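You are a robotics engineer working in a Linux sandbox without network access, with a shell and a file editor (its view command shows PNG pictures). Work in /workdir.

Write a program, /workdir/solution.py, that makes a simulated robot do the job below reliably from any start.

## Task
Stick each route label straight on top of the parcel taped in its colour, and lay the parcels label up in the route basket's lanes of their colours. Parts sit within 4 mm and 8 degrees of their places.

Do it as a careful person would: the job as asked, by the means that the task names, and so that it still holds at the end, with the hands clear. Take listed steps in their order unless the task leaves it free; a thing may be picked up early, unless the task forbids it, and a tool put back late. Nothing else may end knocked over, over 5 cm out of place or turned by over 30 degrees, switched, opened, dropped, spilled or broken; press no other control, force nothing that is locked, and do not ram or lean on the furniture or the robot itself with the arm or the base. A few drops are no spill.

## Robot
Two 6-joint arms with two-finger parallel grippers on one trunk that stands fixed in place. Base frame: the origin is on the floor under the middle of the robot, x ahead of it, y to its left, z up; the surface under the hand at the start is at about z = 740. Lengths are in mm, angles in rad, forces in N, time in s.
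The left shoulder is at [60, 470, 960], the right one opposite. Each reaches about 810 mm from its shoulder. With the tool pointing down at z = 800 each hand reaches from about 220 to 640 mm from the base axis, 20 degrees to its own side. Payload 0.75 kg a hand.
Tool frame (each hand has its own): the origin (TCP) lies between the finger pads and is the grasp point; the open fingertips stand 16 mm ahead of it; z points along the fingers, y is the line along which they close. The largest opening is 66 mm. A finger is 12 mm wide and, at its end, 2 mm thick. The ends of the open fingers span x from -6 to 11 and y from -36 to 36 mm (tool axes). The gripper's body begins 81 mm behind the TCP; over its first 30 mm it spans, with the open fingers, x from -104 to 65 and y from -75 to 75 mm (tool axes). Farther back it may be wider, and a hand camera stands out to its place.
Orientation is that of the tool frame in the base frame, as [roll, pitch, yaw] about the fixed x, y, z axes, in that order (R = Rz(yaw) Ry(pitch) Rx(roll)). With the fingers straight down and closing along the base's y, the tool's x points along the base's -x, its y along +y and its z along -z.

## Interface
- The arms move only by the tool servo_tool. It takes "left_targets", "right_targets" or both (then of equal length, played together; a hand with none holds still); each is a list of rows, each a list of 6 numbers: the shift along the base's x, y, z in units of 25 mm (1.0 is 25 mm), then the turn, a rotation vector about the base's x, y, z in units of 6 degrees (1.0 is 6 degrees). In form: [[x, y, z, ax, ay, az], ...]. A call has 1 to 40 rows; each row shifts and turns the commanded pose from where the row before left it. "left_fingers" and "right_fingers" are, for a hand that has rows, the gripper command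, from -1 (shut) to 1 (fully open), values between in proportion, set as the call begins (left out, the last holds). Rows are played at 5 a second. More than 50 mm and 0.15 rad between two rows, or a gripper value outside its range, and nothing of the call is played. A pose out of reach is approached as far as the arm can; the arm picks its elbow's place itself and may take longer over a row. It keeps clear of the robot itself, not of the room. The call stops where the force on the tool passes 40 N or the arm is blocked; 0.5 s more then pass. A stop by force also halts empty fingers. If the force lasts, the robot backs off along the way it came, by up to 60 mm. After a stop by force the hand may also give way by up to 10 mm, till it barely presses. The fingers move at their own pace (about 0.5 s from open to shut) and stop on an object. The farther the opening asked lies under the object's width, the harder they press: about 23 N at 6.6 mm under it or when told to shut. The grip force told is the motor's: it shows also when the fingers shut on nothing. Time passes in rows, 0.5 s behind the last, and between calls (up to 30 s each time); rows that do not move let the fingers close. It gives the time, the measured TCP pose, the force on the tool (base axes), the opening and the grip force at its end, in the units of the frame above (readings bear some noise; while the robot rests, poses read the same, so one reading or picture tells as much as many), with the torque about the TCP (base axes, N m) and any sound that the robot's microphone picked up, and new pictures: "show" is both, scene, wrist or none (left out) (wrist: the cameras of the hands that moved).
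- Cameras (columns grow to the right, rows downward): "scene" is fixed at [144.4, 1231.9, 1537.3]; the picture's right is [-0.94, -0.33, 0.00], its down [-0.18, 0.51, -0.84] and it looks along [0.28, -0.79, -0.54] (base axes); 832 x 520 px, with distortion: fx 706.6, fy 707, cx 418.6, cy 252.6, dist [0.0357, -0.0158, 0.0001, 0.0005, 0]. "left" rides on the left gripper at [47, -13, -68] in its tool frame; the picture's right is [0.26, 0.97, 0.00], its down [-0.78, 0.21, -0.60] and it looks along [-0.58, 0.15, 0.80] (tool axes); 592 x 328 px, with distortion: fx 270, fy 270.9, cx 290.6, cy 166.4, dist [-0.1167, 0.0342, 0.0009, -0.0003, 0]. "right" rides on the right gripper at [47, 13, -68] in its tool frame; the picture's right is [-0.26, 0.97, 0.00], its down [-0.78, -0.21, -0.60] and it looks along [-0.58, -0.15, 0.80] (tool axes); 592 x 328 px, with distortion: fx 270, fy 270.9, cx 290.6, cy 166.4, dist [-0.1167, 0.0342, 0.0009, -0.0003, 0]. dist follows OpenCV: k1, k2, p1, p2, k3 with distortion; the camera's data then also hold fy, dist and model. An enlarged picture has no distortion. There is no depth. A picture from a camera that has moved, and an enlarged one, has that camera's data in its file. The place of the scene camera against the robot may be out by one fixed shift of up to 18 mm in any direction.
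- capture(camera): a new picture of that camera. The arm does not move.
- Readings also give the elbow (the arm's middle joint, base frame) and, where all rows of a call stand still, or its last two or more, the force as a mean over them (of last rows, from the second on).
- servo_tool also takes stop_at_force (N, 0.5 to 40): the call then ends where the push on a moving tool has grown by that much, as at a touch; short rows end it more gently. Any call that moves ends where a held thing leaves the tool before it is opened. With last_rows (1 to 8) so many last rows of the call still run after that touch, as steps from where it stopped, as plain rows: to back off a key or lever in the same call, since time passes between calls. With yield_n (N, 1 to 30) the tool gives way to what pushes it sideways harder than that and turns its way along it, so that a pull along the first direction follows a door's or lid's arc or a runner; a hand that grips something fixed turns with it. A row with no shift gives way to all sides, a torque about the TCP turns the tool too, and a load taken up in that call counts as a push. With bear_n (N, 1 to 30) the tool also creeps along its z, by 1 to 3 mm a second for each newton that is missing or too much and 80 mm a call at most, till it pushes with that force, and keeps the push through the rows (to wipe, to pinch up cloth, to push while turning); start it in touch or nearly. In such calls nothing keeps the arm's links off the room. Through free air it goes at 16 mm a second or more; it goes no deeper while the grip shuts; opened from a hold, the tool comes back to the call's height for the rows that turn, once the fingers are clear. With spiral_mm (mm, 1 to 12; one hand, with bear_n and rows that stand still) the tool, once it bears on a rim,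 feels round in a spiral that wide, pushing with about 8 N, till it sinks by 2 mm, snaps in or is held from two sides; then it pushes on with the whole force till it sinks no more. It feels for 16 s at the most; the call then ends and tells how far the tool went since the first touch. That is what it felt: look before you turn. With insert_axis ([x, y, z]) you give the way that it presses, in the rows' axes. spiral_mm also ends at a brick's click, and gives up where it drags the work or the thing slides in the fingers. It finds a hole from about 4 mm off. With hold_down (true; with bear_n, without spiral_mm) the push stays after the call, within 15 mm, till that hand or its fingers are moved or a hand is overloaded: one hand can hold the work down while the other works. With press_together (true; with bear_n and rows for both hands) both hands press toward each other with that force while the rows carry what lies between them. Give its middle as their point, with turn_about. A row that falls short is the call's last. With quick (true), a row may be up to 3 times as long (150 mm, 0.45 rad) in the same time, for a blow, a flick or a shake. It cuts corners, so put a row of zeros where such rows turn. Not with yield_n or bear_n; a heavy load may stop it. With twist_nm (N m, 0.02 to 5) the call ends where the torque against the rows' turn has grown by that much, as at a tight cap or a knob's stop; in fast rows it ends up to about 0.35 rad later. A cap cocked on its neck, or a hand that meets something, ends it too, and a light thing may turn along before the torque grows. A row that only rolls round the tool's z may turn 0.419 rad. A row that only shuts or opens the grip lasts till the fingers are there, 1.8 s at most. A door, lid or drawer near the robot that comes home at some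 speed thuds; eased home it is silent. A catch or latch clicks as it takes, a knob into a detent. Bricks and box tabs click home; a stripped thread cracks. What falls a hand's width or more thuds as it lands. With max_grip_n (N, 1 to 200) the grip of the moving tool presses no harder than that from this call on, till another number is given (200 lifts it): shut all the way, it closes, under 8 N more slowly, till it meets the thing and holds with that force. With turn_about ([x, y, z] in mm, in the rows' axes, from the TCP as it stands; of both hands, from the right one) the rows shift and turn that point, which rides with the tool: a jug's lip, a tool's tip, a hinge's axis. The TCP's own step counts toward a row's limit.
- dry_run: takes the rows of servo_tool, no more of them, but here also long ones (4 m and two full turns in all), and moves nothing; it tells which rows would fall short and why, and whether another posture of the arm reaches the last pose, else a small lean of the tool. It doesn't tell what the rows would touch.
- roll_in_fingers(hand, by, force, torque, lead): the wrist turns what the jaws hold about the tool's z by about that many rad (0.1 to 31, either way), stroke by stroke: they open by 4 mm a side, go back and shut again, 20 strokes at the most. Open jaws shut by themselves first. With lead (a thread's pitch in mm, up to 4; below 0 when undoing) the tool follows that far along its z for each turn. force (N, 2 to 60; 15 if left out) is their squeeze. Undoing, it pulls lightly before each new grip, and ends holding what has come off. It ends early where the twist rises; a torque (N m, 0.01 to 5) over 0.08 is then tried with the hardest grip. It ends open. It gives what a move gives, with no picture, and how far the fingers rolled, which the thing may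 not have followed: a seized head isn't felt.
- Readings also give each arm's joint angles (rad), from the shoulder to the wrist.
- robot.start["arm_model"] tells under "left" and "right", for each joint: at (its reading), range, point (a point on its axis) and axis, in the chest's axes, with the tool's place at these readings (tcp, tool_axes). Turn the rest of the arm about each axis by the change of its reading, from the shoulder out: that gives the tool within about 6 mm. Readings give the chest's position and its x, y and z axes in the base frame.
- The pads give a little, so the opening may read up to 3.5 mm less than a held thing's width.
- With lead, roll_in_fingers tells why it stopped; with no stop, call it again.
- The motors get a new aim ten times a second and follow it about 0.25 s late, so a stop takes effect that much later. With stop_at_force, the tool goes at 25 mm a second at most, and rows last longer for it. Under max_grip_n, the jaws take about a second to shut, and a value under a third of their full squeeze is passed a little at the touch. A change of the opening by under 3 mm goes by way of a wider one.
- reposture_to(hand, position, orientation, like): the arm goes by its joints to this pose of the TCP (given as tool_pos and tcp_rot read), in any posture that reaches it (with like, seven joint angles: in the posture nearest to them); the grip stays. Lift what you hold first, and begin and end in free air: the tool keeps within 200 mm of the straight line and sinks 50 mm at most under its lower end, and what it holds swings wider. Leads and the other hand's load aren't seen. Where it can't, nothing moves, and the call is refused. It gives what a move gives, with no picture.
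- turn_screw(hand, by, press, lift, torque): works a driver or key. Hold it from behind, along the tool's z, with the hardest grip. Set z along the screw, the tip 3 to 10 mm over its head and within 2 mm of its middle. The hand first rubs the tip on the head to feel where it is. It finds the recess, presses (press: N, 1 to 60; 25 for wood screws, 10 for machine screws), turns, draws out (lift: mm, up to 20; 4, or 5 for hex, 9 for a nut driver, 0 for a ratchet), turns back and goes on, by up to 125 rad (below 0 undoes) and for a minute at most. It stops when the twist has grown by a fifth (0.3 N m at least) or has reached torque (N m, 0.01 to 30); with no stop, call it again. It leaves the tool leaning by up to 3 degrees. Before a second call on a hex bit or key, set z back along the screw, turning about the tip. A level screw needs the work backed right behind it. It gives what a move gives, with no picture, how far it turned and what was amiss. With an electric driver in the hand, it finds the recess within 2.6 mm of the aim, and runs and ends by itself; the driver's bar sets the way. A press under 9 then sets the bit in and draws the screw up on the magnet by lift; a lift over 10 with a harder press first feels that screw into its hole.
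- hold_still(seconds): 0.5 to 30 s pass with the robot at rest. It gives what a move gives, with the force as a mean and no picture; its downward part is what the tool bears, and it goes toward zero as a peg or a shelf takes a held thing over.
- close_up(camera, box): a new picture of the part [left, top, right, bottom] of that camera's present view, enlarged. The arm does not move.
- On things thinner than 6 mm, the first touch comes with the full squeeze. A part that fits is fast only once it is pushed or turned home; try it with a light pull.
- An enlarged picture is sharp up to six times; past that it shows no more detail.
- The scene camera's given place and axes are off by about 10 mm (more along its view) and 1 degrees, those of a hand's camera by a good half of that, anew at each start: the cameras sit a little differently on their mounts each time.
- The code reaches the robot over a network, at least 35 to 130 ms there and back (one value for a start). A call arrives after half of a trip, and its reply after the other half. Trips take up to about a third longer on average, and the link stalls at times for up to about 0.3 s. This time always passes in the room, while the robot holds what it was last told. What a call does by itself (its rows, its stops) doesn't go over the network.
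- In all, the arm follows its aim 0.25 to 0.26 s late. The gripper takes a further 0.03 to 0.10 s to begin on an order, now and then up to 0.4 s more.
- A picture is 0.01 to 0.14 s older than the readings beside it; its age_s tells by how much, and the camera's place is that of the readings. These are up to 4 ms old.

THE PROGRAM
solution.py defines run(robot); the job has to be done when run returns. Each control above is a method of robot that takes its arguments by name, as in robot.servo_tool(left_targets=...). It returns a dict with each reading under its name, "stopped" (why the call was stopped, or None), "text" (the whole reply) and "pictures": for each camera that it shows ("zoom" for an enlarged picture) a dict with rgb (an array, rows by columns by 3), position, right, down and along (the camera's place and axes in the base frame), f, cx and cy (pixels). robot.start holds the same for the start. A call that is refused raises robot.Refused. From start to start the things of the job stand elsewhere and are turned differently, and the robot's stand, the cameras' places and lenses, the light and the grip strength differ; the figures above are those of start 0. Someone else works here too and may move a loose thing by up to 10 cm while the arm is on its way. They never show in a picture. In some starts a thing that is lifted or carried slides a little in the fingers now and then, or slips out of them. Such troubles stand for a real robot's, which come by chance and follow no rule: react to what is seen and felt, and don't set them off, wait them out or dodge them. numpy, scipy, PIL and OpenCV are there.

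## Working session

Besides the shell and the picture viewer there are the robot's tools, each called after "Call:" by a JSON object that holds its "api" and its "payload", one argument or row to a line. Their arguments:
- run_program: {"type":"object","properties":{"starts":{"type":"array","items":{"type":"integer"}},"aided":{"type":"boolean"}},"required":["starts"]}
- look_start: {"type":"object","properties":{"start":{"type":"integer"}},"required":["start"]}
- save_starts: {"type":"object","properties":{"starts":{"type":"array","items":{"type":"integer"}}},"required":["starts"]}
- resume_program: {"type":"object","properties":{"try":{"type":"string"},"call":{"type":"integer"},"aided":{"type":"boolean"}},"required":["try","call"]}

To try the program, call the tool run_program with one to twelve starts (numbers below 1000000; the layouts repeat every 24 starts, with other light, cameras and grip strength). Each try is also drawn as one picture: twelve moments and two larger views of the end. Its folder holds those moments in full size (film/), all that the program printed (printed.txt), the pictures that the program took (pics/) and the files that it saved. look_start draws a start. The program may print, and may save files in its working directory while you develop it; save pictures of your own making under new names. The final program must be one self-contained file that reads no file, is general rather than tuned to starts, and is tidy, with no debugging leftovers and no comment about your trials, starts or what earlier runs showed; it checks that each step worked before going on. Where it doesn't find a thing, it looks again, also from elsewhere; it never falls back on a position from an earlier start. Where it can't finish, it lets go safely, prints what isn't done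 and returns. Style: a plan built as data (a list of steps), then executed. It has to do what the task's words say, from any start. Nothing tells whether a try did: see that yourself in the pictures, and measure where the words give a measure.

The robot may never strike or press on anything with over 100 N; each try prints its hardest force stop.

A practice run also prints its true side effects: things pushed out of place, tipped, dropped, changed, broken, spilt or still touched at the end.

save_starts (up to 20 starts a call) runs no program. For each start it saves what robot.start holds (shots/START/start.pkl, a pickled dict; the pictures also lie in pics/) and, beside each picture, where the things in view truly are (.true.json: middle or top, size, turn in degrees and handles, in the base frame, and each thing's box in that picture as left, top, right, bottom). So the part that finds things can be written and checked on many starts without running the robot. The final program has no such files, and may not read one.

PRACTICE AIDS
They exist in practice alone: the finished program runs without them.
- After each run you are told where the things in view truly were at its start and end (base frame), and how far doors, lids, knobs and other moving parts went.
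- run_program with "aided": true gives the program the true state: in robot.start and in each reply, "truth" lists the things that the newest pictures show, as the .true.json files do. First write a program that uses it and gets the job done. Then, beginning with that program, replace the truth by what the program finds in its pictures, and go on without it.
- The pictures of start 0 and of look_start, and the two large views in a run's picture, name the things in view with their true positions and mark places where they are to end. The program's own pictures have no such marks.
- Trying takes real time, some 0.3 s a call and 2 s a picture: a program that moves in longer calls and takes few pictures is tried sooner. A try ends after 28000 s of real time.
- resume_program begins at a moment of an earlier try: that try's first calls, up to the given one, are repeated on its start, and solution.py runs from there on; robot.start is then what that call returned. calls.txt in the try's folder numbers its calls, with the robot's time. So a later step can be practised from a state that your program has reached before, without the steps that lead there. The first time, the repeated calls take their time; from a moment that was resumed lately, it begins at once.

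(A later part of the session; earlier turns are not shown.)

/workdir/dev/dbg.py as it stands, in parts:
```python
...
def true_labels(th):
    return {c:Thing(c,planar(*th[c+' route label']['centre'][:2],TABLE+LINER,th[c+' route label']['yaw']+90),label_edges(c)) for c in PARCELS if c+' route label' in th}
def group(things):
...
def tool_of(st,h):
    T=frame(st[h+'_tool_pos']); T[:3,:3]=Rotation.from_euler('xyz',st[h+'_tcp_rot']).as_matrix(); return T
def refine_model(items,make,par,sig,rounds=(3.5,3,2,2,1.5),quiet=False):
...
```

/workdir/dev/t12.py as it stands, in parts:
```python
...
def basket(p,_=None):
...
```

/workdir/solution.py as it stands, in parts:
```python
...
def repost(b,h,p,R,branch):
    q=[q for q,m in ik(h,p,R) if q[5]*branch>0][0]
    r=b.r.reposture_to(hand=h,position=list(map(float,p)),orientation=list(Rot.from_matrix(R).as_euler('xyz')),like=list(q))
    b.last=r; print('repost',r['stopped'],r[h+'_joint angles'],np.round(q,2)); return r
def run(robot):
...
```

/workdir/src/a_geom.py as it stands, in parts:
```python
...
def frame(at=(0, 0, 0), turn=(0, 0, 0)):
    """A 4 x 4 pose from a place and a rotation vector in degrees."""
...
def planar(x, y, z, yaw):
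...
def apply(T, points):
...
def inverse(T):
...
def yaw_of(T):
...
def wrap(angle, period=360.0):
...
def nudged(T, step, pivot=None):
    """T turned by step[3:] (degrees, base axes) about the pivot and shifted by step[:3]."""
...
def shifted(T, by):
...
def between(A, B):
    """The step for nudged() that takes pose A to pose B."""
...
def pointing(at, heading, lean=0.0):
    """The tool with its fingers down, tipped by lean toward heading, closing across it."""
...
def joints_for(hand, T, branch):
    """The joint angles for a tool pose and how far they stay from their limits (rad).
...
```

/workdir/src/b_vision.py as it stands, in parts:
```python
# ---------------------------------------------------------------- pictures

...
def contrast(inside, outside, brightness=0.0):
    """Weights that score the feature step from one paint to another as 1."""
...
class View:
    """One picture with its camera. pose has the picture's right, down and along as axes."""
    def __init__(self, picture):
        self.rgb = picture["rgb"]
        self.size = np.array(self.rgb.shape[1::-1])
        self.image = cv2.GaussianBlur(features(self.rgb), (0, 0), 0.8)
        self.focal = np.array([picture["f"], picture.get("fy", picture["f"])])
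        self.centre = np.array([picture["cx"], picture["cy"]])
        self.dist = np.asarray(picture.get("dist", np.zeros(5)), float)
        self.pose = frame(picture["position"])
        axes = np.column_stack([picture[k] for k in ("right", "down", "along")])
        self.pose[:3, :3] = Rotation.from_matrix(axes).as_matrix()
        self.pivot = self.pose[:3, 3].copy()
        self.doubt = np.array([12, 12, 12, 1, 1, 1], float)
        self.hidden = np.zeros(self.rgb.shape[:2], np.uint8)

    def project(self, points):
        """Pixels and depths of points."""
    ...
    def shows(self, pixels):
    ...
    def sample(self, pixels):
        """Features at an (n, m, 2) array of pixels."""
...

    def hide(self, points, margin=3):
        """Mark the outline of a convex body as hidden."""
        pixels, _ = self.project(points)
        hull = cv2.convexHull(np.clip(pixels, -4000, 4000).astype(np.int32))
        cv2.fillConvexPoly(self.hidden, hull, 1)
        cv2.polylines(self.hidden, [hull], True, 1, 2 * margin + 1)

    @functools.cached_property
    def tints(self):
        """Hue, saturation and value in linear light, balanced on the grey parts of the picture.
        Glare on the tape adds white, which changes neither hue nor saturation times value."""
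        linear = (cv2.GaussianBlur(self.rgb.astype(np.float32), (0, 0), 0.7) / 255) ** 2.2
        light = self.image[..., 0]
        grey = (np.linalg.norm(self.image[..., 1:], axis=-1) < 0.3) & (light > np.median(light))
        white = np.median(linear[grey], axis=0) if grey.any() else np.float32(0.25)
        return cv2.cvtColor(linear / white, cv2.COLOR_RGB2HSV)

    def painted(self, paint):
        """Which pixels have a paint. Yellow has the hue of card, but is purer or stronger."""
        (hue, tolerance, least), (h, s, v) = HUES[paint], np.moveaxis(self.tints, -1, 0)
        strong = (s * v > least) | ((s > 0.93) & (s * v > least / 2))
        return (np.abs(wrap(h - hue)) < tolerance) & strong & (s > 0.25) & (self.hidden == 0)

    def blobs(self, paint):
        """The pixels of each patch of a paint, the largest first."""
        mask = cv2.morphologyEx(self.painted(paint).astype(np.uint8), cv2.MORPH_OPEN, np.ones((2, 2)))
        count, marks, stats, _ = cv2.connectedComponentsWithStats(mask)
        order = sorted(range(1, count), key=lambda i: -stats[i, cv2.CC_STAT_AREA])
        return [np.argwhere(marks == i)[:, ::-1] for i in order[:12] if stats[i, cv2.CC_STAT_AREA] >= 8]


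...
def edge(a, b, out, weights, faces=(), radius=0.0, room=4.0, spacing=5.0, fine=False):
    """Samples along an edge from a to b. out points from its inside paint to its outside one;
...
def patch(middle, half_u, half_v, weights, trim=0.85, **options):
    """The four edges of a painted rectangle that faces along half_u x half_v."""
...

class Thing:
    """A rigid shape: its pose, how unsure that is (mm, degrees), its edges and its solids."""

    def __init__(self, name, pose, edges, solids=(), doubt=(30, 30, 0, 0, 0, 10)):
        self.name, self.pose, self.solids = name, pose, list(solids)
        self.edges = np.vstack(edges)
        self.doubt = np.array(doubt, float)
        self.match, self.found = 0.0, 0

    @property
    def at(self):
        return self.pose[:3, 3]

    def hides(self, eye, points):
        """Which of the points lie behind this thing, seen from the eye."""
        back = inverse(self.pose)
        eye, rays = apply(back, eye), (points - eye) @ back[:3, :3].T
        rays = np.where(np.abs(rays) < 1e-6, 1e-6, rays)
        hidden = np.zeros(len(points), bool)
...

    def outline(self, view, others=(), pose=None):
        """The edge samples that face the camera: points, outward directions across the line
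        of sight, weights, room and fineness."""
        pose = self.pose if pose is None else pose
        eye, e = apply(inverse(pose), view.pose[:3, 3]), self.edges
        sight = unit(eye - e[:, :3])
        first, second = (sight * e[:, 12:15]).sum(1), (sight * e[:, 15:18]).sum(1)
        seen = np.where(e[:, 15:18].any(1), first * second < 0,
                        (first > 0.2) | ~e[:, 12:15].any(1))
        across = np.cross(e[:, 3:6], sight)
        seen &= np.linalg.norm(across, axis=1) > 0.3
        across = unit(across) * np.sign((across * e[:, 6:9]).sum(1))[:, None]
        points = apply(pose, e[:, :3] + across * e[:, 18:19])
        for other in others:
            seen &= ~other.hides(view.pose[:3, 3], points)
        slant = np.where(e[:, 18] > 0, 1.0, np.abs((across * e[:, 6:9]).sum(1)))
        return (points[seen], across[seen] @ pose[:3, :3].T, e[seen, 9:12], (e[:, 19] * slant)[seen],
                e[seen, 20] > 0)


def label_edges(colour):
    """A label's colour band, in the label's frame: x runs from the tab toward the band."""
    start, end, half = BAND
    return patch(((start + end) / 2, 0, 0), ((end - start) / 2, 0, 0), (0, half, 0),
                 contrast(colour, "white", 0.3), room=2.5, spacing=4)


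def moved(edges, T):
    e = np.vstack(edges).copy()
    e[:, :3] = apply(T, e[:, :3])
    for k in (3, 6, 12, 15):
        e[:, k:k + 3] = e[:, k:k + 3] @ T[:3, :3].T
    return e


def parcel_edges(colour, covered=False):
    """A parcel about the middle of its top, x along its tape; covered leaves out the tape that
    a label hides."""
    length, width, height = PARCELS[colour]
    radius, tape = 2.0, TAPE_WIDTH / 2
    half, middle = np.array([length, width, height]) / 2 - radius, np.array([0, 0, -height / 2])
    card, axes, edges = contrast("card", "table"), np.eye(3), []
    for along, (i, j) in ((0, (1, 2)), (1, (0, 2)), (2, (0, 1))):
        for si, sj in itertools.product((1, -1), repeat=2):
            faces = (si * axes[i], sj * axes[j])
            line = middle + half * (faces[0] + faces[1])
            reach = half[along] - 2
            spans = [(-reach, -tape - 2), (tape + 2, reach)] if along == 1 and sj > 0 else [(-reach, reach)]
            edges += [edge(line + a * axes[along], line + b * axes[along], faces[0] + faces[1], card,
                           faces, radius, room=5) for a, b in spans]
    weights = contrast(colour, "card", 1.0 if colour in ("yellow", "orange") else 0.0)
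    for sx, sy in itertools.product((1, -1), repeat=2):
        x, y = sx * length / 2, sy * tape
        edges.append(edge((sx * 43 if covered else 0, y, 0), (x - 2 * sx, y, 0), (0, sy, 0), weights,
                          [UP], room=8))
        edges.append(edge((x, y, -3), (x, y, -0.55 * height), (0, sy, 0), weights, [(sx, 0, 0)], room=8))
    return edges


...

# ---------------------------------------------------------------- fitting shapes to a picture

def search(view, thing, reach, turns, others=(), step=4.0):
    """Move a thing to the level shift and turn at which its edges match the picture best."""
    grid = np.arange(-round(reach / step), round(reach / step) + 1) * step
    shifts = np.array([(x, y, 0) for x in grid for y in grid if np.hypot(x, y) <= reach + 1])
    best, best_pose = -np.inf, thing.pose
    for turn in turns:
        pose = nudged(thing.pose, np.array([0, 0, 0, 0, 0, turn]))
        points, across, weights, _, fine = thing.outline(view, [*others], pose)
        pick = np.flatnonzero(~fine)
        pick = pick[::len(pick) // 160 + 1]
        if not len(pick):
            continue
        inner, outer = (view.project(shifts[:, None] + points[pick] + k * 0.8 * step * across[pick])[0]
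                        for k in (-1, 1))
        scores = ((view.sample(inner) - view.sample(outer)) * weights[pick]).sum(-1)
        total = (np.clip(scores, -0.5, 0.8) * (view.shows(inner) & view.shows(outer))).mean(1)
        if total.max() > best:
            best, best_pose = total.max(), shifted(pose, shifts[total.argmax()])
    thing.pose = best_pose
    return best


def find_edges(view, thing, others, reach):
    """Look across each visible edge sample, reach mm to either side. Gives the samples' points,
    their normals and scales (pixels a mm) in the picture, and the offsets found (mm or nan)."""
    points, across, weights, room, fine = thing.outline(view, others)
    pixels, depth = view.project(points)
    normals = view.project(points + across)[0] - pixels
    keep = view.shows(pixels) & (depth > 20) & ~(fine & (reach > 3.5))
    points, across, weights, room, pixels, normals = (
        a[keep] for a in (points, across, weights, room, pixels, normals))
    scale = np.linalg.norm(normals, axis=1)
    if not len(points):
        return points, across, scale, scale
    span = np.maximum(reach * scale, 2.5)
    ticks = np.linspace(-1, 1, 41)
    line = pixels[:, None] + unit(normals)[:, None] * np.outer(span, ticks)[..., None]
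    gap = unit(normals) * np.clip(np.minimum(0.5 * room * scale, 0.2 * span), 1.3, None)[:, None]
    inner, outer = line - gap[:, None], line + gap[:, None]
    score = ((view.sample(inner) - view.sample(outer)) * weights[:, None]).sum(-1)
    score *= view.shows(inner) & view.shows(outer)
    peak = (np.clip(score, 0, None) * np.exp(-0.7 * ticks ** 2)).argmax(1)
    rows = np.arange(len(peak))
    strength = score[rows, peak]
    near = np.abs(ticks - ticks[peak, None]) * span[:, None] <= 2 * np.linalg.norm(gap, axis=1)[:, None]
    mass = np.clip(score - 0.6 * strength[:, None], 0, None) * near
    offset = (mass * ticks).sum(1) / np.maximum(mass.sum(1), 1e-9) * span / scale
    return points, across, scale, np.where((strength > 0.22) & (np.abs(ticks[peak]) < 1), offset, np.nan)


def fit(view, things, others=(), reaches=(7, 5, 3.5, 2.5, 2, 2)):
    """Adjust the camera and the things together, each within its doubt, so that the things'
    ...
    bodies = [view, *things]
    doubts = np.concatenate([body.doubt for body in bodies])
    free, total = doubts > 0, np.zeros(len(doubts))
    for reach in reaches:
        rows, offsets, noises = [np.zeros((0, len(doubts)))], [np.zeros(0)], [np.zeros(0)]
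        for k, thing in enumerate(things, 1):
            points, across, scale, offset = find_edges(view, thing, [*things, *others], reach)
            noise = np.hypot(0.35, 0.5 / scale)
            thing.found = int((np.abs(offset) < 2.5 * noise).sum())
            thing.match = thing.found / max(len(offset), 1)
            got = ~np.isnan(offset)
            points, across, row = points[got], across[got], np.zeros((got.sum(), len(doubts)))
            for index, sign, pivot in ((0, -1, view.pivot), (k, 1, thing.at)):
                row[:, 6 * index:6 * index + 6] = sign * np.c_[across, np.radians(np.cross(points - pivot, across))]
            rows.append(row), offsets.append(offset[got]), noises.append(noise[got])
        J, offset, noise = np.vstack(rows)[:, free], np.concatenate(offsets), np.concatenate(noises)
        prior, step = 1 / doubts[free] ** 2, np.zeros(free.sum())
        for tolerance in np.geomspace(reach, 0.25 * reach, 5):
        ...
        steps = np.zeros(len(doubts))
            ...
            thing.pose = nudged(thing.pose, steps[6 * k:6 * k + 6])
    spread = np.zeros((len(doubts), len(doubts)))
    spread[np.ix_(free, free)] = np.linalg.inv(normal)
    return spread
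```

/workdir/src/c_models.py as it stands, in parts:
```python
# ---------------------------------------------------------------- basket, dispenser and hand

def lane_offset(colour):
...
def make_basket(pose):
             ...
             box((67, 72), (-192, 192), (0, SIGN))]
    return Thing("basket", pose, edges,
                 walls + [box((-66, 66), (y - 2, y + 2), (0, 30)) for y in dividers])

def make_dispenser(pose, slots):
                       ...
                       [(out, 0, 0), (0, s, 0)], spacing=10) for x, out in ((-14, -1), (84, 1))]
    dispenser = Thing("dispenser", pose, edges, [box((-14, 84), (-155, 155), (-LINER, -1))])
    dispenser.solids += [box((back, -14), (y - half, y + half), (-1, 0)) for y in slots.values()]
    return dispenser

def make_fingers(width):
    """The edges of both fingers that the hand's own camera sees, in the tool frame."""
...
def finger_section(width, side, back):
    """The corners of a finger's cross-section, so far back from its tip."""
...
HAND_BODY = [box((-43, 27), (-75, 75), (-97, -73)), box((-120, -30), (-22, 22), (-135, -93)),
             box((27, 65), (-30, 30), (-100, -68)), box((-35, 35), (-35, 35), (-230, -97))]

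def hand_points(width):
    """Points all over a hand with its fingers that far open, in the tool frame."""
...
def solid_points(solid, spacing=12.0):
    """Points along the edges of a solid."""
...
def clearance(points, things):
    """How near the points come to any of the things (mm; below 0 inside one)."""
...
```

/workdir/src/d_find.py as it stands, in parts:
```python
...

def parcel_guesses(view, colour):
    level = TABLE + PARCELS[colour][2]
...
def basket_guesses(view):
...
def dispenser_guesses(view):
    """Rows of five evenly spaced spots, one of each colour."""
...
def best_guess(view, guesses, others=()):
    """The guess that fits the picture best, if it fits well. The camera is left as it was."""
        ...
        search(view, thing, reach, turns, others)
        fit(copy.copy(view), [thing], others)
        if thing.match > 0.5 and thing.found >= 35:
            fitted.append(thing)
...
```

```bash
cd /workdir/src && python3 - <<'E'
s=open('b_vision.py').read()
# things carry colour marks
old=s[s.index("class Thing:"):s.index("    @property\n    def at(self)")]
new='''class Thing:
    """A rigid shape: its pose, how unsure that is (mm, degrees), its edges, its solids, and
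    marks (paint, point) by whose colours it is told from its like."""

    def __init__(self, name, pose, edges=(), solids=(), marks=(), doubt=(30, 30, 0, 0, 0, 10)):
        self.name, self.pose, self.solids, self.marks = name, pose, list(solids), list(marks)
        self.edges = np.vstack([np.zeros((0, 21)), *edges])
        self.doubt = np.array(doubt, float)
        self.match, self.found, self.sought = 0.0, 0, 0

'''
s=s.replace(old,new)
s=s.replace('''    def outline(self, view, others=(), pose=None):''','''    def has_its_colours(self, view, others=()):
        points = apply(self.pose, [point for _, point in self.marks])
        pixels = view.project(points)[0]
        seen = view.shows(pixels)
        for other in [self, *others]:
            seen &= ~other.hides(view.pose[:3, 3], points)
        right = [view.painted(paint, pixel) for (paint, _), pixel, ok in zip(self.marks, pixels, seen) if ok]
        return len(right) > 0 and np.mean(right) > 0.45

    def outline(self, view, others=(), pose=None):''')
old=s[s.index("    def painted(self"):s.index("    def blobs(self")]
new='''    def painted(self, paint, pixel=None):
        """Which pixels, or whether one, has a paint. Yellow has the hue of card, but is purer
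        or stronger."""
        tints = self.tints if pixel is None else self.tints[round(pixel[1]), round(pixel[0])]
        (hue, tolerance, least), (h, s, v) = HUES[paint], np.moveaxis(tints, -1, 0)
        strong = (s * v > least) | ((s > 0.93) & (s * v > least / 2))
        return (np.abs(wrap(h - hue)) < tolerance) & strong & (s > 0.25)

'''
s=s.replace(old,new)
s=s.replace("mask = cv2.morphologyEx(self.painted(paint).astype(np.uint8), cv2.MORPH_OPEN, np.ones((2, 2)))","mask = (self.painted(paint) & (self.hidden == 0)).astype(np.uint8)\n        mask = cv2.morphologyEx(mask, cv2.MORPH_OPEN, np.ones((2, 2)))")
old=s[s.index("    def hide(self"):s.index("    @functools")]
new='''    def hide(self, points, margin=3):
        """Mark the outline of a convex body as hidden."""
        pixels, depth = self.project(points)
        if (depth > 8).sum() >= 3:
            hull = cv2.convexHull(np.clip(pixels[depth > 8], -4000, 4000).astype(np.int32))
            cv2.fillConvexPoly(self.hidden, hull, 1)
            cv2.polylines(self.hidden, [hull], True, 1, 2 * margin + 1)

'''
s=s.replace(old,new)
# parcel and label models move to the models part
a=s.index("def label_edges"); b=s.index("# ---------------------------------------------------------------- fitting shapes")
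mv=s[s.index("def moved"):s.index("def parcel_edges")]
s=s[:a]+mv+s[b:]
old=s[s.index("def search("):s.index("def find_edges")]
new='''def search(view, thing, reach, turns, others=(), step=4.0):
    """Move a thing to the level shift and the turn (a yaw or a rotation vector) at which its
    edges match the picture best."""
    grid = np.arange(-round(reach / step), round(reach / step) + 1) * step
    shifts = np.array([(x, y, 0) for x in grid for y in grid if np.hypot(x, y) <= reach + 1])
    best, best_pose = 0.0, thing.pose
    for turn in turns:
        pose = nudged(thing.pose, np.r_[0, 0, 0, turn * (UP if np.ndim(turn) == 0 else 1)])
        points, across, weights, _, fine = thing.outline(view, others, pose)
        pick = np.flatnonzero(~fine & (view.shows(view.project(points)[0]) | (reach > 40)))
        stride = len(pick) // 160 + 1
        pick = pick[::stride]
        if not len(pick):
            continue
        inner, outer = (view.project(shifts[:, None] + points[pick] + k * 0.8 * step * across[pick])[0]
                        for k in (-1, 1))
        scores = ((view.sample(inner) - view.sample(outer)) * weights[pick]).sum(-1)
        total = stride * (np.clip(scores, -0.5, 0.8) * (view.shows(inner) & view.shows(outer))).sum(1)
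        if total.max() > best:
            best, best_pose = total.max(), shifted(pose, shifts[total.argmax()])
    thing.pose = best_pose


'''
s=s.replace(old,new)
s=s.replace('''            thing.found = int((np.abs(offset) < 2.5 * noise).sum())
            thing.match = thing.found / max(len(offset), 1)
''','''            thing.found, thing.sought = int((np.abs(offset) < 2.5 * noise).sum()), len(offset)
            thing.match = thing.found / max(thing.sought, 1)
''')
s=s[:s.index("    spread = np.zeros")]+"\n"
open('b_vision.py','w').write(s)

s=open('c_models.py').read()
s=s.replace('''# ---------------------------------------------------------------- basket, dispenser and hand
''','''# ---------------------------------------------------------------- the shapes of the job

def band_edges(colour):
    """A label's colour band, in the label's frame: x runs from the tab toward the band."""
    start, end, half = BAND
    return patch(((start + end) / 2, 0, 0), ((end - start) / 2, 0, 0), (0, half, 0),
                 contrast(colour, "white", 0.3), room=2.5, spacing=4)


def make_label(colour, pose, flat_from=-LABEL[0] / 2):
    """A label on a parcel, as far as it lies flat."""
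    x, y, white = LABEL[0] / 2, LABEL[1] / 2, contrast("white", "card", 1.0)
    edges = band_edges(colour) + [edge((flat_from + 2, s * y, 0), (x - 2, s * y, 0), (0, s, 0), white,
                                       [UP], room=2, spacing=4, fine=True) for s in (1, -1)]
    edges += [edge((end, 2 - y, 0), (end, y - 2, 0), (end, 0, 0), white, [UP], room=2, spacing=4, fine=True)
              for end in (x, -x) if end >= flat_from]
    return Thing(colour + " label", pose, edges, marks=[(colour, (28, k, 0)) for k in (-14, -7, 0, 7, 14)])


def make_parcel(colour, pose, label=None):
    """A parcel about the middle of its top, x along its tape. label is the pose of a label on it."""
    length, width, height = PARCELS[colour]
    radius, tape, bare = 2.0, TAPE_WIDTH / 2, 0 if label is None else 44
    half, middle = np.array([length, width, height]) / 2 - radius, np.array([0, 0, -height / 2])
    card, axes, edges = contrast("card", "table"), np.eye(3), []
    for along, (i, j) in ((0, (1, 2)), (1, (0, 2)), (2, (0, 1))):
        for si, sj in itertools.product((1, -1), repeat=2):
            faces = (si * axes[i], sj * axes[j])
            line, reach = middle + half * (faces[0] + faces[1]), half[along] - 2
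            spans = [(-reach, -tape - 2), (tape + 2, reach)] if along == 1 and sj > 0 else [(-reach, reach)]
            edges += [edge(line + a * axes[along], line + b * axes[along], faces[0] + faces[1], card,
                           faces, radius, room=5 if label is None else 3.5) for a, b in spans]
    weights = contrast(colour, "card", 1.0 if colour in ("yellow", "orange") else 0.3)
    marks = [(colour, (x, 0, 0)) for x in np.linspace(-47, 47, 11) if abs(x) >= bare]
    for sx, sy in itertools.product((1, -1), repeat=2):
        x, y = sx * length / 2, sy * tape
        edges.append(edge((sx * bare, y, 0), (x - 2 * sx, y, 0), (0, sy, 0), weights, [UP], room=8))
        edges.append(edge((x, y, -3), (x, y, -0.55 * height), (0, sy, 0), weights, [(sx, 0, 0)], room=8))
    if label is not None:
        stuck = make_label(colour, label)
        edges.append(moved([stuck.edges], label))
        marks += [(colour, apply(label, point)) for _, point in stuck.marks]
    return Thing(colour, pose, edges, [box((-length / 2, length / 2), (-width / 2, width / 2), (-height, 0))],
                 marks)

''')
s=s.replace("label_edges(colour)","band_edges(colour)").replace("def band_edges(colour)","def band_edges(colour)")
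s=s.replace('''    return Thing("basket", pose, edges,
                 walls + [box((-66, 66), (y - 2, y + 2), (0, 30)) for y in dividers])''','''    return Thing("basket", pose, edges, walls + [box((-66, 66), (y - 2, y + 2), (0, 30)) for y in dividers],
                 [("blue", (-73, y, RIM - 1)) for y in range(-160, 161, 40)])''')
s=s.replace('''    dispenser = Thing("dispenser", pose, edges, [box((-14, 84), (-155, 155), (-LINER, -1))])
    dispenser.solids += [box((back, -14), (y - half, y + half), (-1, 0)) for y in slots.values()]
    return dispenser''','''    tabs = [box((back, -14), (y - half, y + half), (-1, 0)) for y in slots.values()]
    dispenser = Thing("dispenser", pose, edges, [box((-14, 84), (-155, 155), (-LINER, -1)), *tabs],
                      [(colour, (28, y, 0)) for colour, y in slots.items()])
    dispenser.slots = slots
    return dispenser''')
s=s.replace('''def hand_points(width):''','''@functools.lru_cache(maxsize=None)
def hand_points(width):''')
open('c_models.py','w').write(s)
s=open('d_find.py').read()
s=s.replace("def parcel_guesses(view, colour):","def parcel_guesses(view, colour):")
s=s.replace("if thing.match > 0.5 and thing.found >= 35:","if thing.match > 0.55 and thing.found >= 35 and thing.has_its_colours(seen_from, others):")
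s=s.replace("        fit(copy.copy(view), [thing], others)\n","        seen_from = copy.copy(view)\n        fit(seen_from, [thing], others)\n")
open('d_find.py','w').write(s)
s=open('../dev/dbg.py').read().replace("label_edges(c)","band_edges(c)"); open('../dev/dbg.py','w').write(s)
E
cat > e_hands.py <<'E'
# ---------------------------------------------------------------- cameras and hands

class Trouble(Exception):
    """A step did not work out."""


class Eye:
    """A camera. error leads from its pose as read to its pose on the map of the bench."""

    def __init__(self, bench, name):
        self.bench, self.robot, self.name = bench, bench.robot, name
        self.error, self.lens = np.zeros(6), np.eye(4)
        self.doubt = np.array([10, 10, 10, 0.8, 0.8, 0.8])
        self.load = None

    @property
    def read(self):
        return frame(self.robot.start["pictures"]["scene"]["position"])

    @property
    def pose(self):
        return nudged(self.read, self.error)

    def view(self, part=None):
        """A new picture, or an enlarged part, placed on the map and with the arms masked out."""
        reply = (self.robot.capture(camera=self.name) if part is None
                 else self.robot.close_up(camera=self.name, box=part))
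        view = View(reply["pictures"][self.name if part is None else "zoom"])
        view.mount = self.lens @ inverse(self.read) @ view.pose
        view.pose, view.pivot, view.doubt = self.pose @ view.mount, self.pose[:3, 3], self.doubt
        for hand in self.bench.hands:
            for hull in hand.hulls(fingers_only=hand is self):
                view.hide(hull)
        return view

    def adopt(self, view):
        """Take over where a fitted picture says that the camera is."""
        self.error = between(self.read, view.pose @ inverse(view.mount))
        self.doubt = np.array([3, 3, 3, 0.2, 0.2, 0.2])


class Hand(Eye):
    """An arm with its gripper and camera. load is the thing it holds, at grasp in its frame."""
    LOST = np.array([14, 14, 10, 3, 3, 2.5])
    SURE = np.array([4, 4, 3, 1.2, 1.2, 1.2])

    def __init__(self, bench, name):
        super().__init__(bench, name)
        self.doubt, self.grasp, self.sure_at = self.LOST, np.eye(4), None

    def sense(self, what):
        return self.bench.reading[f"{self.name}_{what}"]

    @property
    def read(self):
        pose = frame(self.sense("tool_pos"))
        pose[:3, :3] = Rotation.from_euler("xyz", self.sense("tcp_rot")).as_matrix()
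        return pose

    @property
    def width(self):
        return self.sense("width")

    def hulls(self, fingers_only):
        """The convex parts of the hand and arm, as points on the map."""
        parts = [np.vstack([finger_section(self.width, side, back) for back in backs])
                 for side in (1, -1) for backs in ((0, 20, 45), (45, 55, 65, 75, 90))]
        if fingers_only:
            return [apply(self.pose, part) for part in parts]
        parts = [apply(self.pose, part) for part in parts + [solid_points(s, 80) for s in HAND_BODY]]
        joints = [(60, 470 * SIDE[self.name], 900), self.sense("elbow"), apply(self.pose, (0, 0, -200))]
        cube = solid_points(box((-38, 38), (-38, 38), (-38, 38)), 80)
        return parts + [np.vstack([cube + a, cube + b]) for a, b in zip(joints, joints[1:])]

    def calibrate(self):
        """Find how the camera sits on the hand from where it sees the fingers."""
        view = self.view()
        view.hidden[:] = 0
        mount, fits = inverse(self.lens) @ view.mount, []
        for depth in range(-12, 13, 4):
            fingers, trial = make_fingers(self.width), copy.copy(view)
            fingers.pose, trial.pose = shifted(inverse(mount), (0, 0, depth)), np.eye(4)
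            search(trial, fingers, 18, [0], step=1.5)
            trial.pose, fingers.pose = inverse(fingers.pose), np.eye(4)
            trial.pivot, trial.doubt = trial.pose[:3, 3].copy(), np.array([30, 30, 30, 0.6, 0.6, 0.6])
            fit(trial, [fingers], reaches=(3, 2, 1.5, 1, 1))
            fits.append((fingers.found, fingers.match, trial.pose))
        _, match, pose = max(fits, key=lambda entry: entry[0])
        if match > 0.7:
            self.lens = pose @ inverse(mount)
        return match > 0.7

    def view(self, part=None):
        near = self.sure_at is not None and (np.abs(between(self.sure_at, self.read)) < (80, 80, 80, 16, 16, 16)).all()
        self.doubt = self.SURE if near else self.LOST
        return super().view(part)

    def adopt(self, view):
        super().adopt(view)
        self.sure_at = self.read
        self.carry()

    def carry(self):
        if self.load:
            self.load.pose = self.pose @ self.grasp

    def margin(self, pose, branch=1):
        """How far the joints stay from their limits at a pose of the map."""
        return joints_for(self.name, nudged(pose, -self.error), branch)[1]

    def body(self):
        """Points all over the hand and what it holds, in the tool frame."""
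        held = [apply(self.grasp, solid_points(solid)) for solid in self.load.solids] if self.load else []
        return np.vstack([hand_points(round(self.width)), *held])

    def servo(self, rows, **options):
        """Play rows of mm and degrees; tells whether they were cut short."""
        for first in range(0, len(rows), 40):
            targets = (np.array(rows[first:first + 40]) / (25, 25, 25, 6, 6, 6)).tolist()
            self.bench.reading = self.robot.servo_tool(**{f"{self.name}_targets": targets}, **options)
            self.carry()
            if self.bench.reading["stopped"]:
                return True
        return False

    def move(self, *poses, pace=36.0, **options):
        """Go straight through the poses at pace mm a row; tells whether it was cut short."""
        rows = []
        for a, b in zip((self.pose, *poses), poses):
            step = between(a, b)
            count = int(max(np.linalg.norm(step[:3]), 5 * np.linalg.norm(step[3:])) / pace) + 1
            rows += [step / count] * count
        return self.servo(rows, **options)

    def reach(self, *poses, pace=36.0, within=1.0):
        """Move, then make up for what the soft joints fell short."""
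        for _ in range(3):
            if self.move(*poses, pace=pace):
                raise Trouble(f"the {self.name} hand was stopped on its way")
            poses, rest = poses[-1:], between(self.pose, poses[-1])
            if np.linalg.norm(rest[:3]) < within and np.linalg.norm(rest[3:]) < within:
                return

    def set_width(self, width, rows=3):
        self.servo([np.zeros(6)] * rows, **{f"{self.name}_fingers": float(np.clip(width / 33 - 1, -1, 1))})

    def way_is_free(self, goal, branch):
        """Whether the straight way to a pose is clear of things and smooth for the joints."""
        step, joints, body = between(self.pose, goal), np.array(self.sense("joint angles")), self.body()
        count = int(max(np.linalg.norm(step[:3]) / 20, np.linalg.norm(step[3:]) / 5)) + 1
        obstacles = self.bench.obstacles(self.load)
        needed = min(20, *(clearance(apply(end, body), obstacles) - 1 for end in (self.pose, goal)))
        for k in range(1, count + 1):
            pose = nudged(self.pose, step * k / count)
            following, margin = joints_for(self.name, nudged(pose, -self.error), branch)
            if (margin < 0 or np.abs(following - joints).max() > 0.4
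                    or clearance(apply(pose, body), obstacles) < needed):
                return False
            joints = following
        return True

    def raised(self, pose, above):
        """The pose, lifted till hand and load are that far above the tallest thing."""
        lowest = apply(pose, self.body())[:, 2].min()
        return shifted(pose, UP * max(0, TABLE + SIGN + above - lowest))

    def travel(self, goal, branch=1, within=3.0):
        """Go to a pose: straight if the way is free, else over the top of everything."""
        if not self.way_is_free(goal, branch):
            self.reach(self.raised(self.pose, 25), within=10)
            high = self.raised(goal, 25)
            if not self.way_is_free(high, branch):
                self.reach(self.raised(self.pose, 60), within=10)
                high = self.raised(goal, 60)
                self.reposture(high, branch)
            self.reach(high, within=10)
        self.reach(goal, within=within)

    def reposture(self, pose, branch):
        pose = nudged(pose, -self.error)
        joints = joints_for(self.name, pose, branch)[0]
        if joints is None:
            raise Trouble(f"a place is out of the {self.name} hand's reach")
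        self.bench.reading = self.robot.reposture_to(
            hand=self.name, position=pose[:3, 3].tolist(), like=joints.tolist(),
            orientation=Rotation.from_matrix(pose[:3, :3]).as_euler("xyz").tolist())
        self.carry()


# ---------------------------------------------------------------- the map of the bench

KNOWN = np.array([1.5, 1.5, 0, 0, 0, 1.2])
TILTS = [np.array(turn) for turn in itertools.product((0, -3, 3), repeat=3)]


class Bench:
    """Where everything is, kept up to date from the pictures."""

    def __init__(self, robot):
        self.robot, self.reading, self.things = robot, robot.start, {}
        self.scene = Eye(self, "scene")
        self.hands = self.left, self.right = Hand(self, "left"), Hand(self, "right")

    def standing(self):
        return [thing for thing in self.things.values() if all(thing is not hand.load for hand in self.hands)]

    def obstacles(self, *besides):
        """What a hand has to keep clear of. A leaflet leans behind the basket."""
        things = [thing for thing in self.standing() if thing not in besides]
        if "basket" in self.things:
            behind = frame(self.things["basket"].at + (95, 0, 0), (0, 22, 0))
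            things.append(Thing("leaflet", behind, solids=[box((0, 200), (-400, 300), (-50, 290))]))
        return things

    def register(self, eye, view):
        """Fit the camera to the things of the map; gives those that were seen in their places."""
        loads = [hand.load for hand in self.hands if hand.load]
        things = [thing for thing in self.standing()
                  if view.shows(view.project(thing.outline(view, loads)[0])[0]).sum() >= 15]
        trial, reaches = copy.copy(view), (5, 3.5, 2.5, 2, 2)
        if things and view.doubt[0] > 5:
            pivot = frame(view.pivot)
            together = Thing("all", pivot, [moved([t.edges], inverse(pivot) @ t.pose) for t in things])
            search(view, together, 38, TILTS if eye is not self.scene else [0], loads, step=5)
            trial.pose = pivot @ inverse(together.pose) @ view.pose
            trial.pivot = (trial.pose @ inverse(view.mount))[:3, 3]
            reaches = (12, 9, 7, *reaches)
        before = [thing.pose for thing in things]
        fit(trial, things, loads, reaches)
        for thing, pose in zip(things, before):
            thing.pose = pose
        seen = [thing for thing in things if thing.match > 0.5 and thing.found >= 12]
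        if sum(thing.found for thing in seen) < 35:
            return []
        view.pose, view.pivot = trial.pose, trial.pivot
        fit(view, seen, loads + [thing for thing in things if thing not in seen], (3.5, 2.5, 2, 2))
        return seen

    def guesses(self, view, name):
        """Where a thing may be in a picture: about its last place first, then by its colour."""
        if name in self.things:
            for reach in (36, 120):
                thing = copy.copy(self.things[name])
                thing.doubt = np.array([30, 30, 0, 0, 0, 10.0])
                yield [(thing, reach, np.arange(-3, 4) * (7.5 if name in PARCELS else 3))]
        if name in PARCELS:
            yield parcel_guesses(view, name)
        else:
            yield basket_guesses(view) if name == "basket" else dispenser_guesses(view)

    def look(self, eye, *names, part=None):
        """Take a picture and update the map from it; tells whether all named things were seen."""
        view = eye.view(part)
        if eye.load and eye.load.name in PARCELS:
            self.check_load(eye, view)
        seen = self.register(eye, view)
        for name in names:
            if self.things.get(name) in seen:
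                continue
            for guesses in self.guesses(view, name):
                thing = best_guess(view, guesses, seen)
                if thing:
                    self.things[name] = thing
                    seen.append(thing)
                    break
        if any(thing.doubt[0] > KNOWN[0] for thing in seen):
            fit(view, seen, [hand.load for hand in self.hands if hand.load])
        for thing in seen:
            thing.doubt = KNOWN
        if seen:
            eye.adopt(view)
        self.last_view = view
        return all(self.things.get(name) in seen for name in names)

    def check_load(self, hand, view):
        """Measure how a parcel sits in the fingers."""
        parcel, still = copy.copy(hand.load), copy.copy(view)
        still.doubt, parcel.doubt = np.zeros(6), np.array([5, 5, 4, 3, 3, 3.0])
        fit(still, [parcel])
        if parcel.match > 0.5:
            hand.grasp = inverse(hand.pose) @ parcel.pose
            hand.carry()
        return parcel.match > 0.5
E
cat > f_job.py <<'E'
# ---------------------------------------------------------------- the job

NEEDED = ("basket", "dispenser", *PARCELS)
LOOKOUTS = {"left": [(350, 330, 1030), (380, 520, 1030), (450, 150, 1030), (520, 300, 1030)],
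            "right": [(350, -330, 1030), (400, -130, 1030), (500, -200, 1030)]}
PINCH_PITCH, PINCH_DEPTH = 38.0, 12.0
SIDEWAYS = -1   # the wrist's branch with the fingers closing up and down


def pinching(at, pitch, swing=0.0):
    """The right tool with its fingertips at a point of a label's frame, pointing along the
    label and pitched down, swung about the closing line."""
    return (pointing(at, 0, 90 - pitch) @ frame(turn=(0, 0, 90)) @ frame(turn=(0, swing, 0))
            @ frame((0, 0, -TIP)))


def fingertips(at, heading=0.0, lean=0.0):
    return pointing(at, heading, lean) @ frame((0, 0, -TIP))


class Job(Bench):
    def survey(self):
        """Find everything, with the scene camera and then from the hands."""
        for hand in self.hands:
            hand.travel(pointing(LOOKOUTS[hand.name][0], 0, -10), within=10)
            if not hand.calibrate():
                raise Trouble(f"the {hand.name} camera does not make out its fingers")
        if not self.find(*NEEDED):
            raise Trouble("not found: " + ", ".join(name for name in NEEDED if name not in self.things))

    def find(self, *names):
        """Look for things from one place after another till each has been seen."""
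        missing = list(names)
        for eye, place in self.viewpoints():
            if eye is not self.scene:
                eye.travel(pointing(place, 0, -20), within=10)
            before = {name: self.things.get(name) for name in missing}
            self.look(eye, *missing, part=place if eye is self.scene else None)
            missing = [name for name in missing if name not in self.things]
            if not missing:
                return True
        return False

    def viewpoints(self):
        yield self.scene, None
        whole = View(self.robot.start["pictures"]["scene"])
        for y in (-150, 400, 120):
            pixels = whole.project(solid_points(box((280, 660), (y - 230, y + 230), (TABLE, TABLE + 80)), 999))[0]
            yield self.scene, np.r_[pixels.min(0).clip(0), np.minimum(pixels.max(0), whole.size)].astype(int).tolist()
        for hand in self.hands:
            for place in LOOKOUTS[hand.name]:
                yield hand, place
            hand.travel(pointing(LOOKOUTS[hand.name][0], 0, -10), within=10)
E
cd ../dev; cat > hook.py <<'E'


# ======================= dev hook
import pickle, time, traceback
np.set_printoptions(precision=1, suppress=True, linewidth=200)
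LOG=[]; TRUTH={}; NPIC=[0]
def draw(view,things,k=1.5,gamma=.75,reach=2):
    im=cv2.resize(view.rgb,None,fx=k,fy=k,interpolation=cv2.INTER_CUBIC); im=np.uint8(255*(im/255)**gamma)
    cs,_=cv2.findContours(view.hidden,cv2.RETR_LIST,cv2.CHAIN_APPROX_SIMPLE); cv2.drawContours(im,[np.int32(c*k) for c in cs],-1,(0,255,255),1)
    for t in things:
        P,ac,sc,off=find_edges(view,t,things,reach)
        if not len(P): continue
        for u,o,s in zip(view.project(P)[0],off,sc):
            c=(255,0,0) if np.isnan(o) else (0,255,0) if abs(o)<2.5*np.hypot(.35,.5/s) else (255,0,255)
            cv2.circle(im,tuple(np.int32(((u+.5)*k-.5)*16)),16,c,-1,cv2.LINE_AA,4)
    return im
class Spy:
    def __init__(s,r): s.r=r; s.start=r.start; s.Refused=r.Refused; s.note(r.start); s.n=0
    def note(s,rep):
        for t in rep.get('truth') or []: TRUTH[t['name']]=t
    def __getattr__(s,n):
        f=getattr(s.r,n)
        def g(**k):
            rep=f(**k); s.note(rep); s.n+=1; s.last=rep
            if rep.get('stopped'): print('   [stop]',s.n,rep['stopped'][:150])
            return rep
        return g
def tp(name):
    n={'basket':'route basket','dispenser':'label dispenser'}.get(name,name+'-taped parcel' if name in PARCELS else name)
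    t=TRUTH.get(n)
    if t is None: return None
    T=planar(*t['centre'],t['yaw']+90)
    return T@frame((-35,0,0)) if name=='dispenser' else T
_look=Bench.look
def look(self,eye,*names,**k):
    e0=eye.error.copy(); r=_look(self,eye,*names,**k); v=self.last_view; NPIC[0]+=1
    ts=list(self.things.values())
    cv2.imwrite(f'L{NPIC[0]:03d}_{eye.name}.jpg',draw(v,ts,k=1.5 if eye.name!='scene' else 1.1)[...,::-1])
    print(f' L{NPIC[0]} c{self.robot.n} {eye.name} {names} -> {bool(np.all(r))} err {eye.error} d {eye.error-e0}',' '.join(f'{t.name[:3]}:{t.found}/{t.sought}' for t in ts if t.name in names))
    return r
Bench.look=look
def report(job):
    out=[]
    for n,t in job.things.items():
        T=tp(n)
        if T is not None: d=t.at-T[:3,3]; out.append(f'{n[:3]}({d[0]:.0f},{d[1]:.0f},{wrap(yaw_of(t.pose)-yaw_of(T),180 if n in PARCELS else 360):.1f})')
    print(' map-truth',' '.join(out))
E
cat > x1.py <<'E'
def run(robot):
    job=Job(Spy(robot))
    try: job.survey()
    except Exception: traceback.print_exc(file=__import__('sys').stdout)
    print({k for k in job.robot.last if k!='pictures'})
    for h in job.hands: print(h.name,'lens',between(np.eye(4),h.lens))
    report(job)
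E
cat > /workdir/dev/b.sh <<'E'
#!/bin/bash
# b.sh [experiment]: build solution.py
cd /workdir; for f in src/[a-z]_*.py; do cat $f; echo; echo; done | cat -s > /tmp/core.py
python3 - "$@" <<'P'
import sys,re,glob
s="\n\n\n".join(open(f).read().strip("\n") for f in sorted(glob.glob('/workdir/src/[a-z]_*.py')))+"\n"
if sys.argv[1:]: s+=open('/workdir/dev/hook.py').read()+open(f'/workdir/dev/{sys.argv[1]}.py').read()
compile(s,'s','exec'); open('/workdir/solution.py','w').write(s); print(len(s.splitlines()),'lines')
P
E
chmod +x b.sh; ./b.sh x1
```

```text
1001 lines
```

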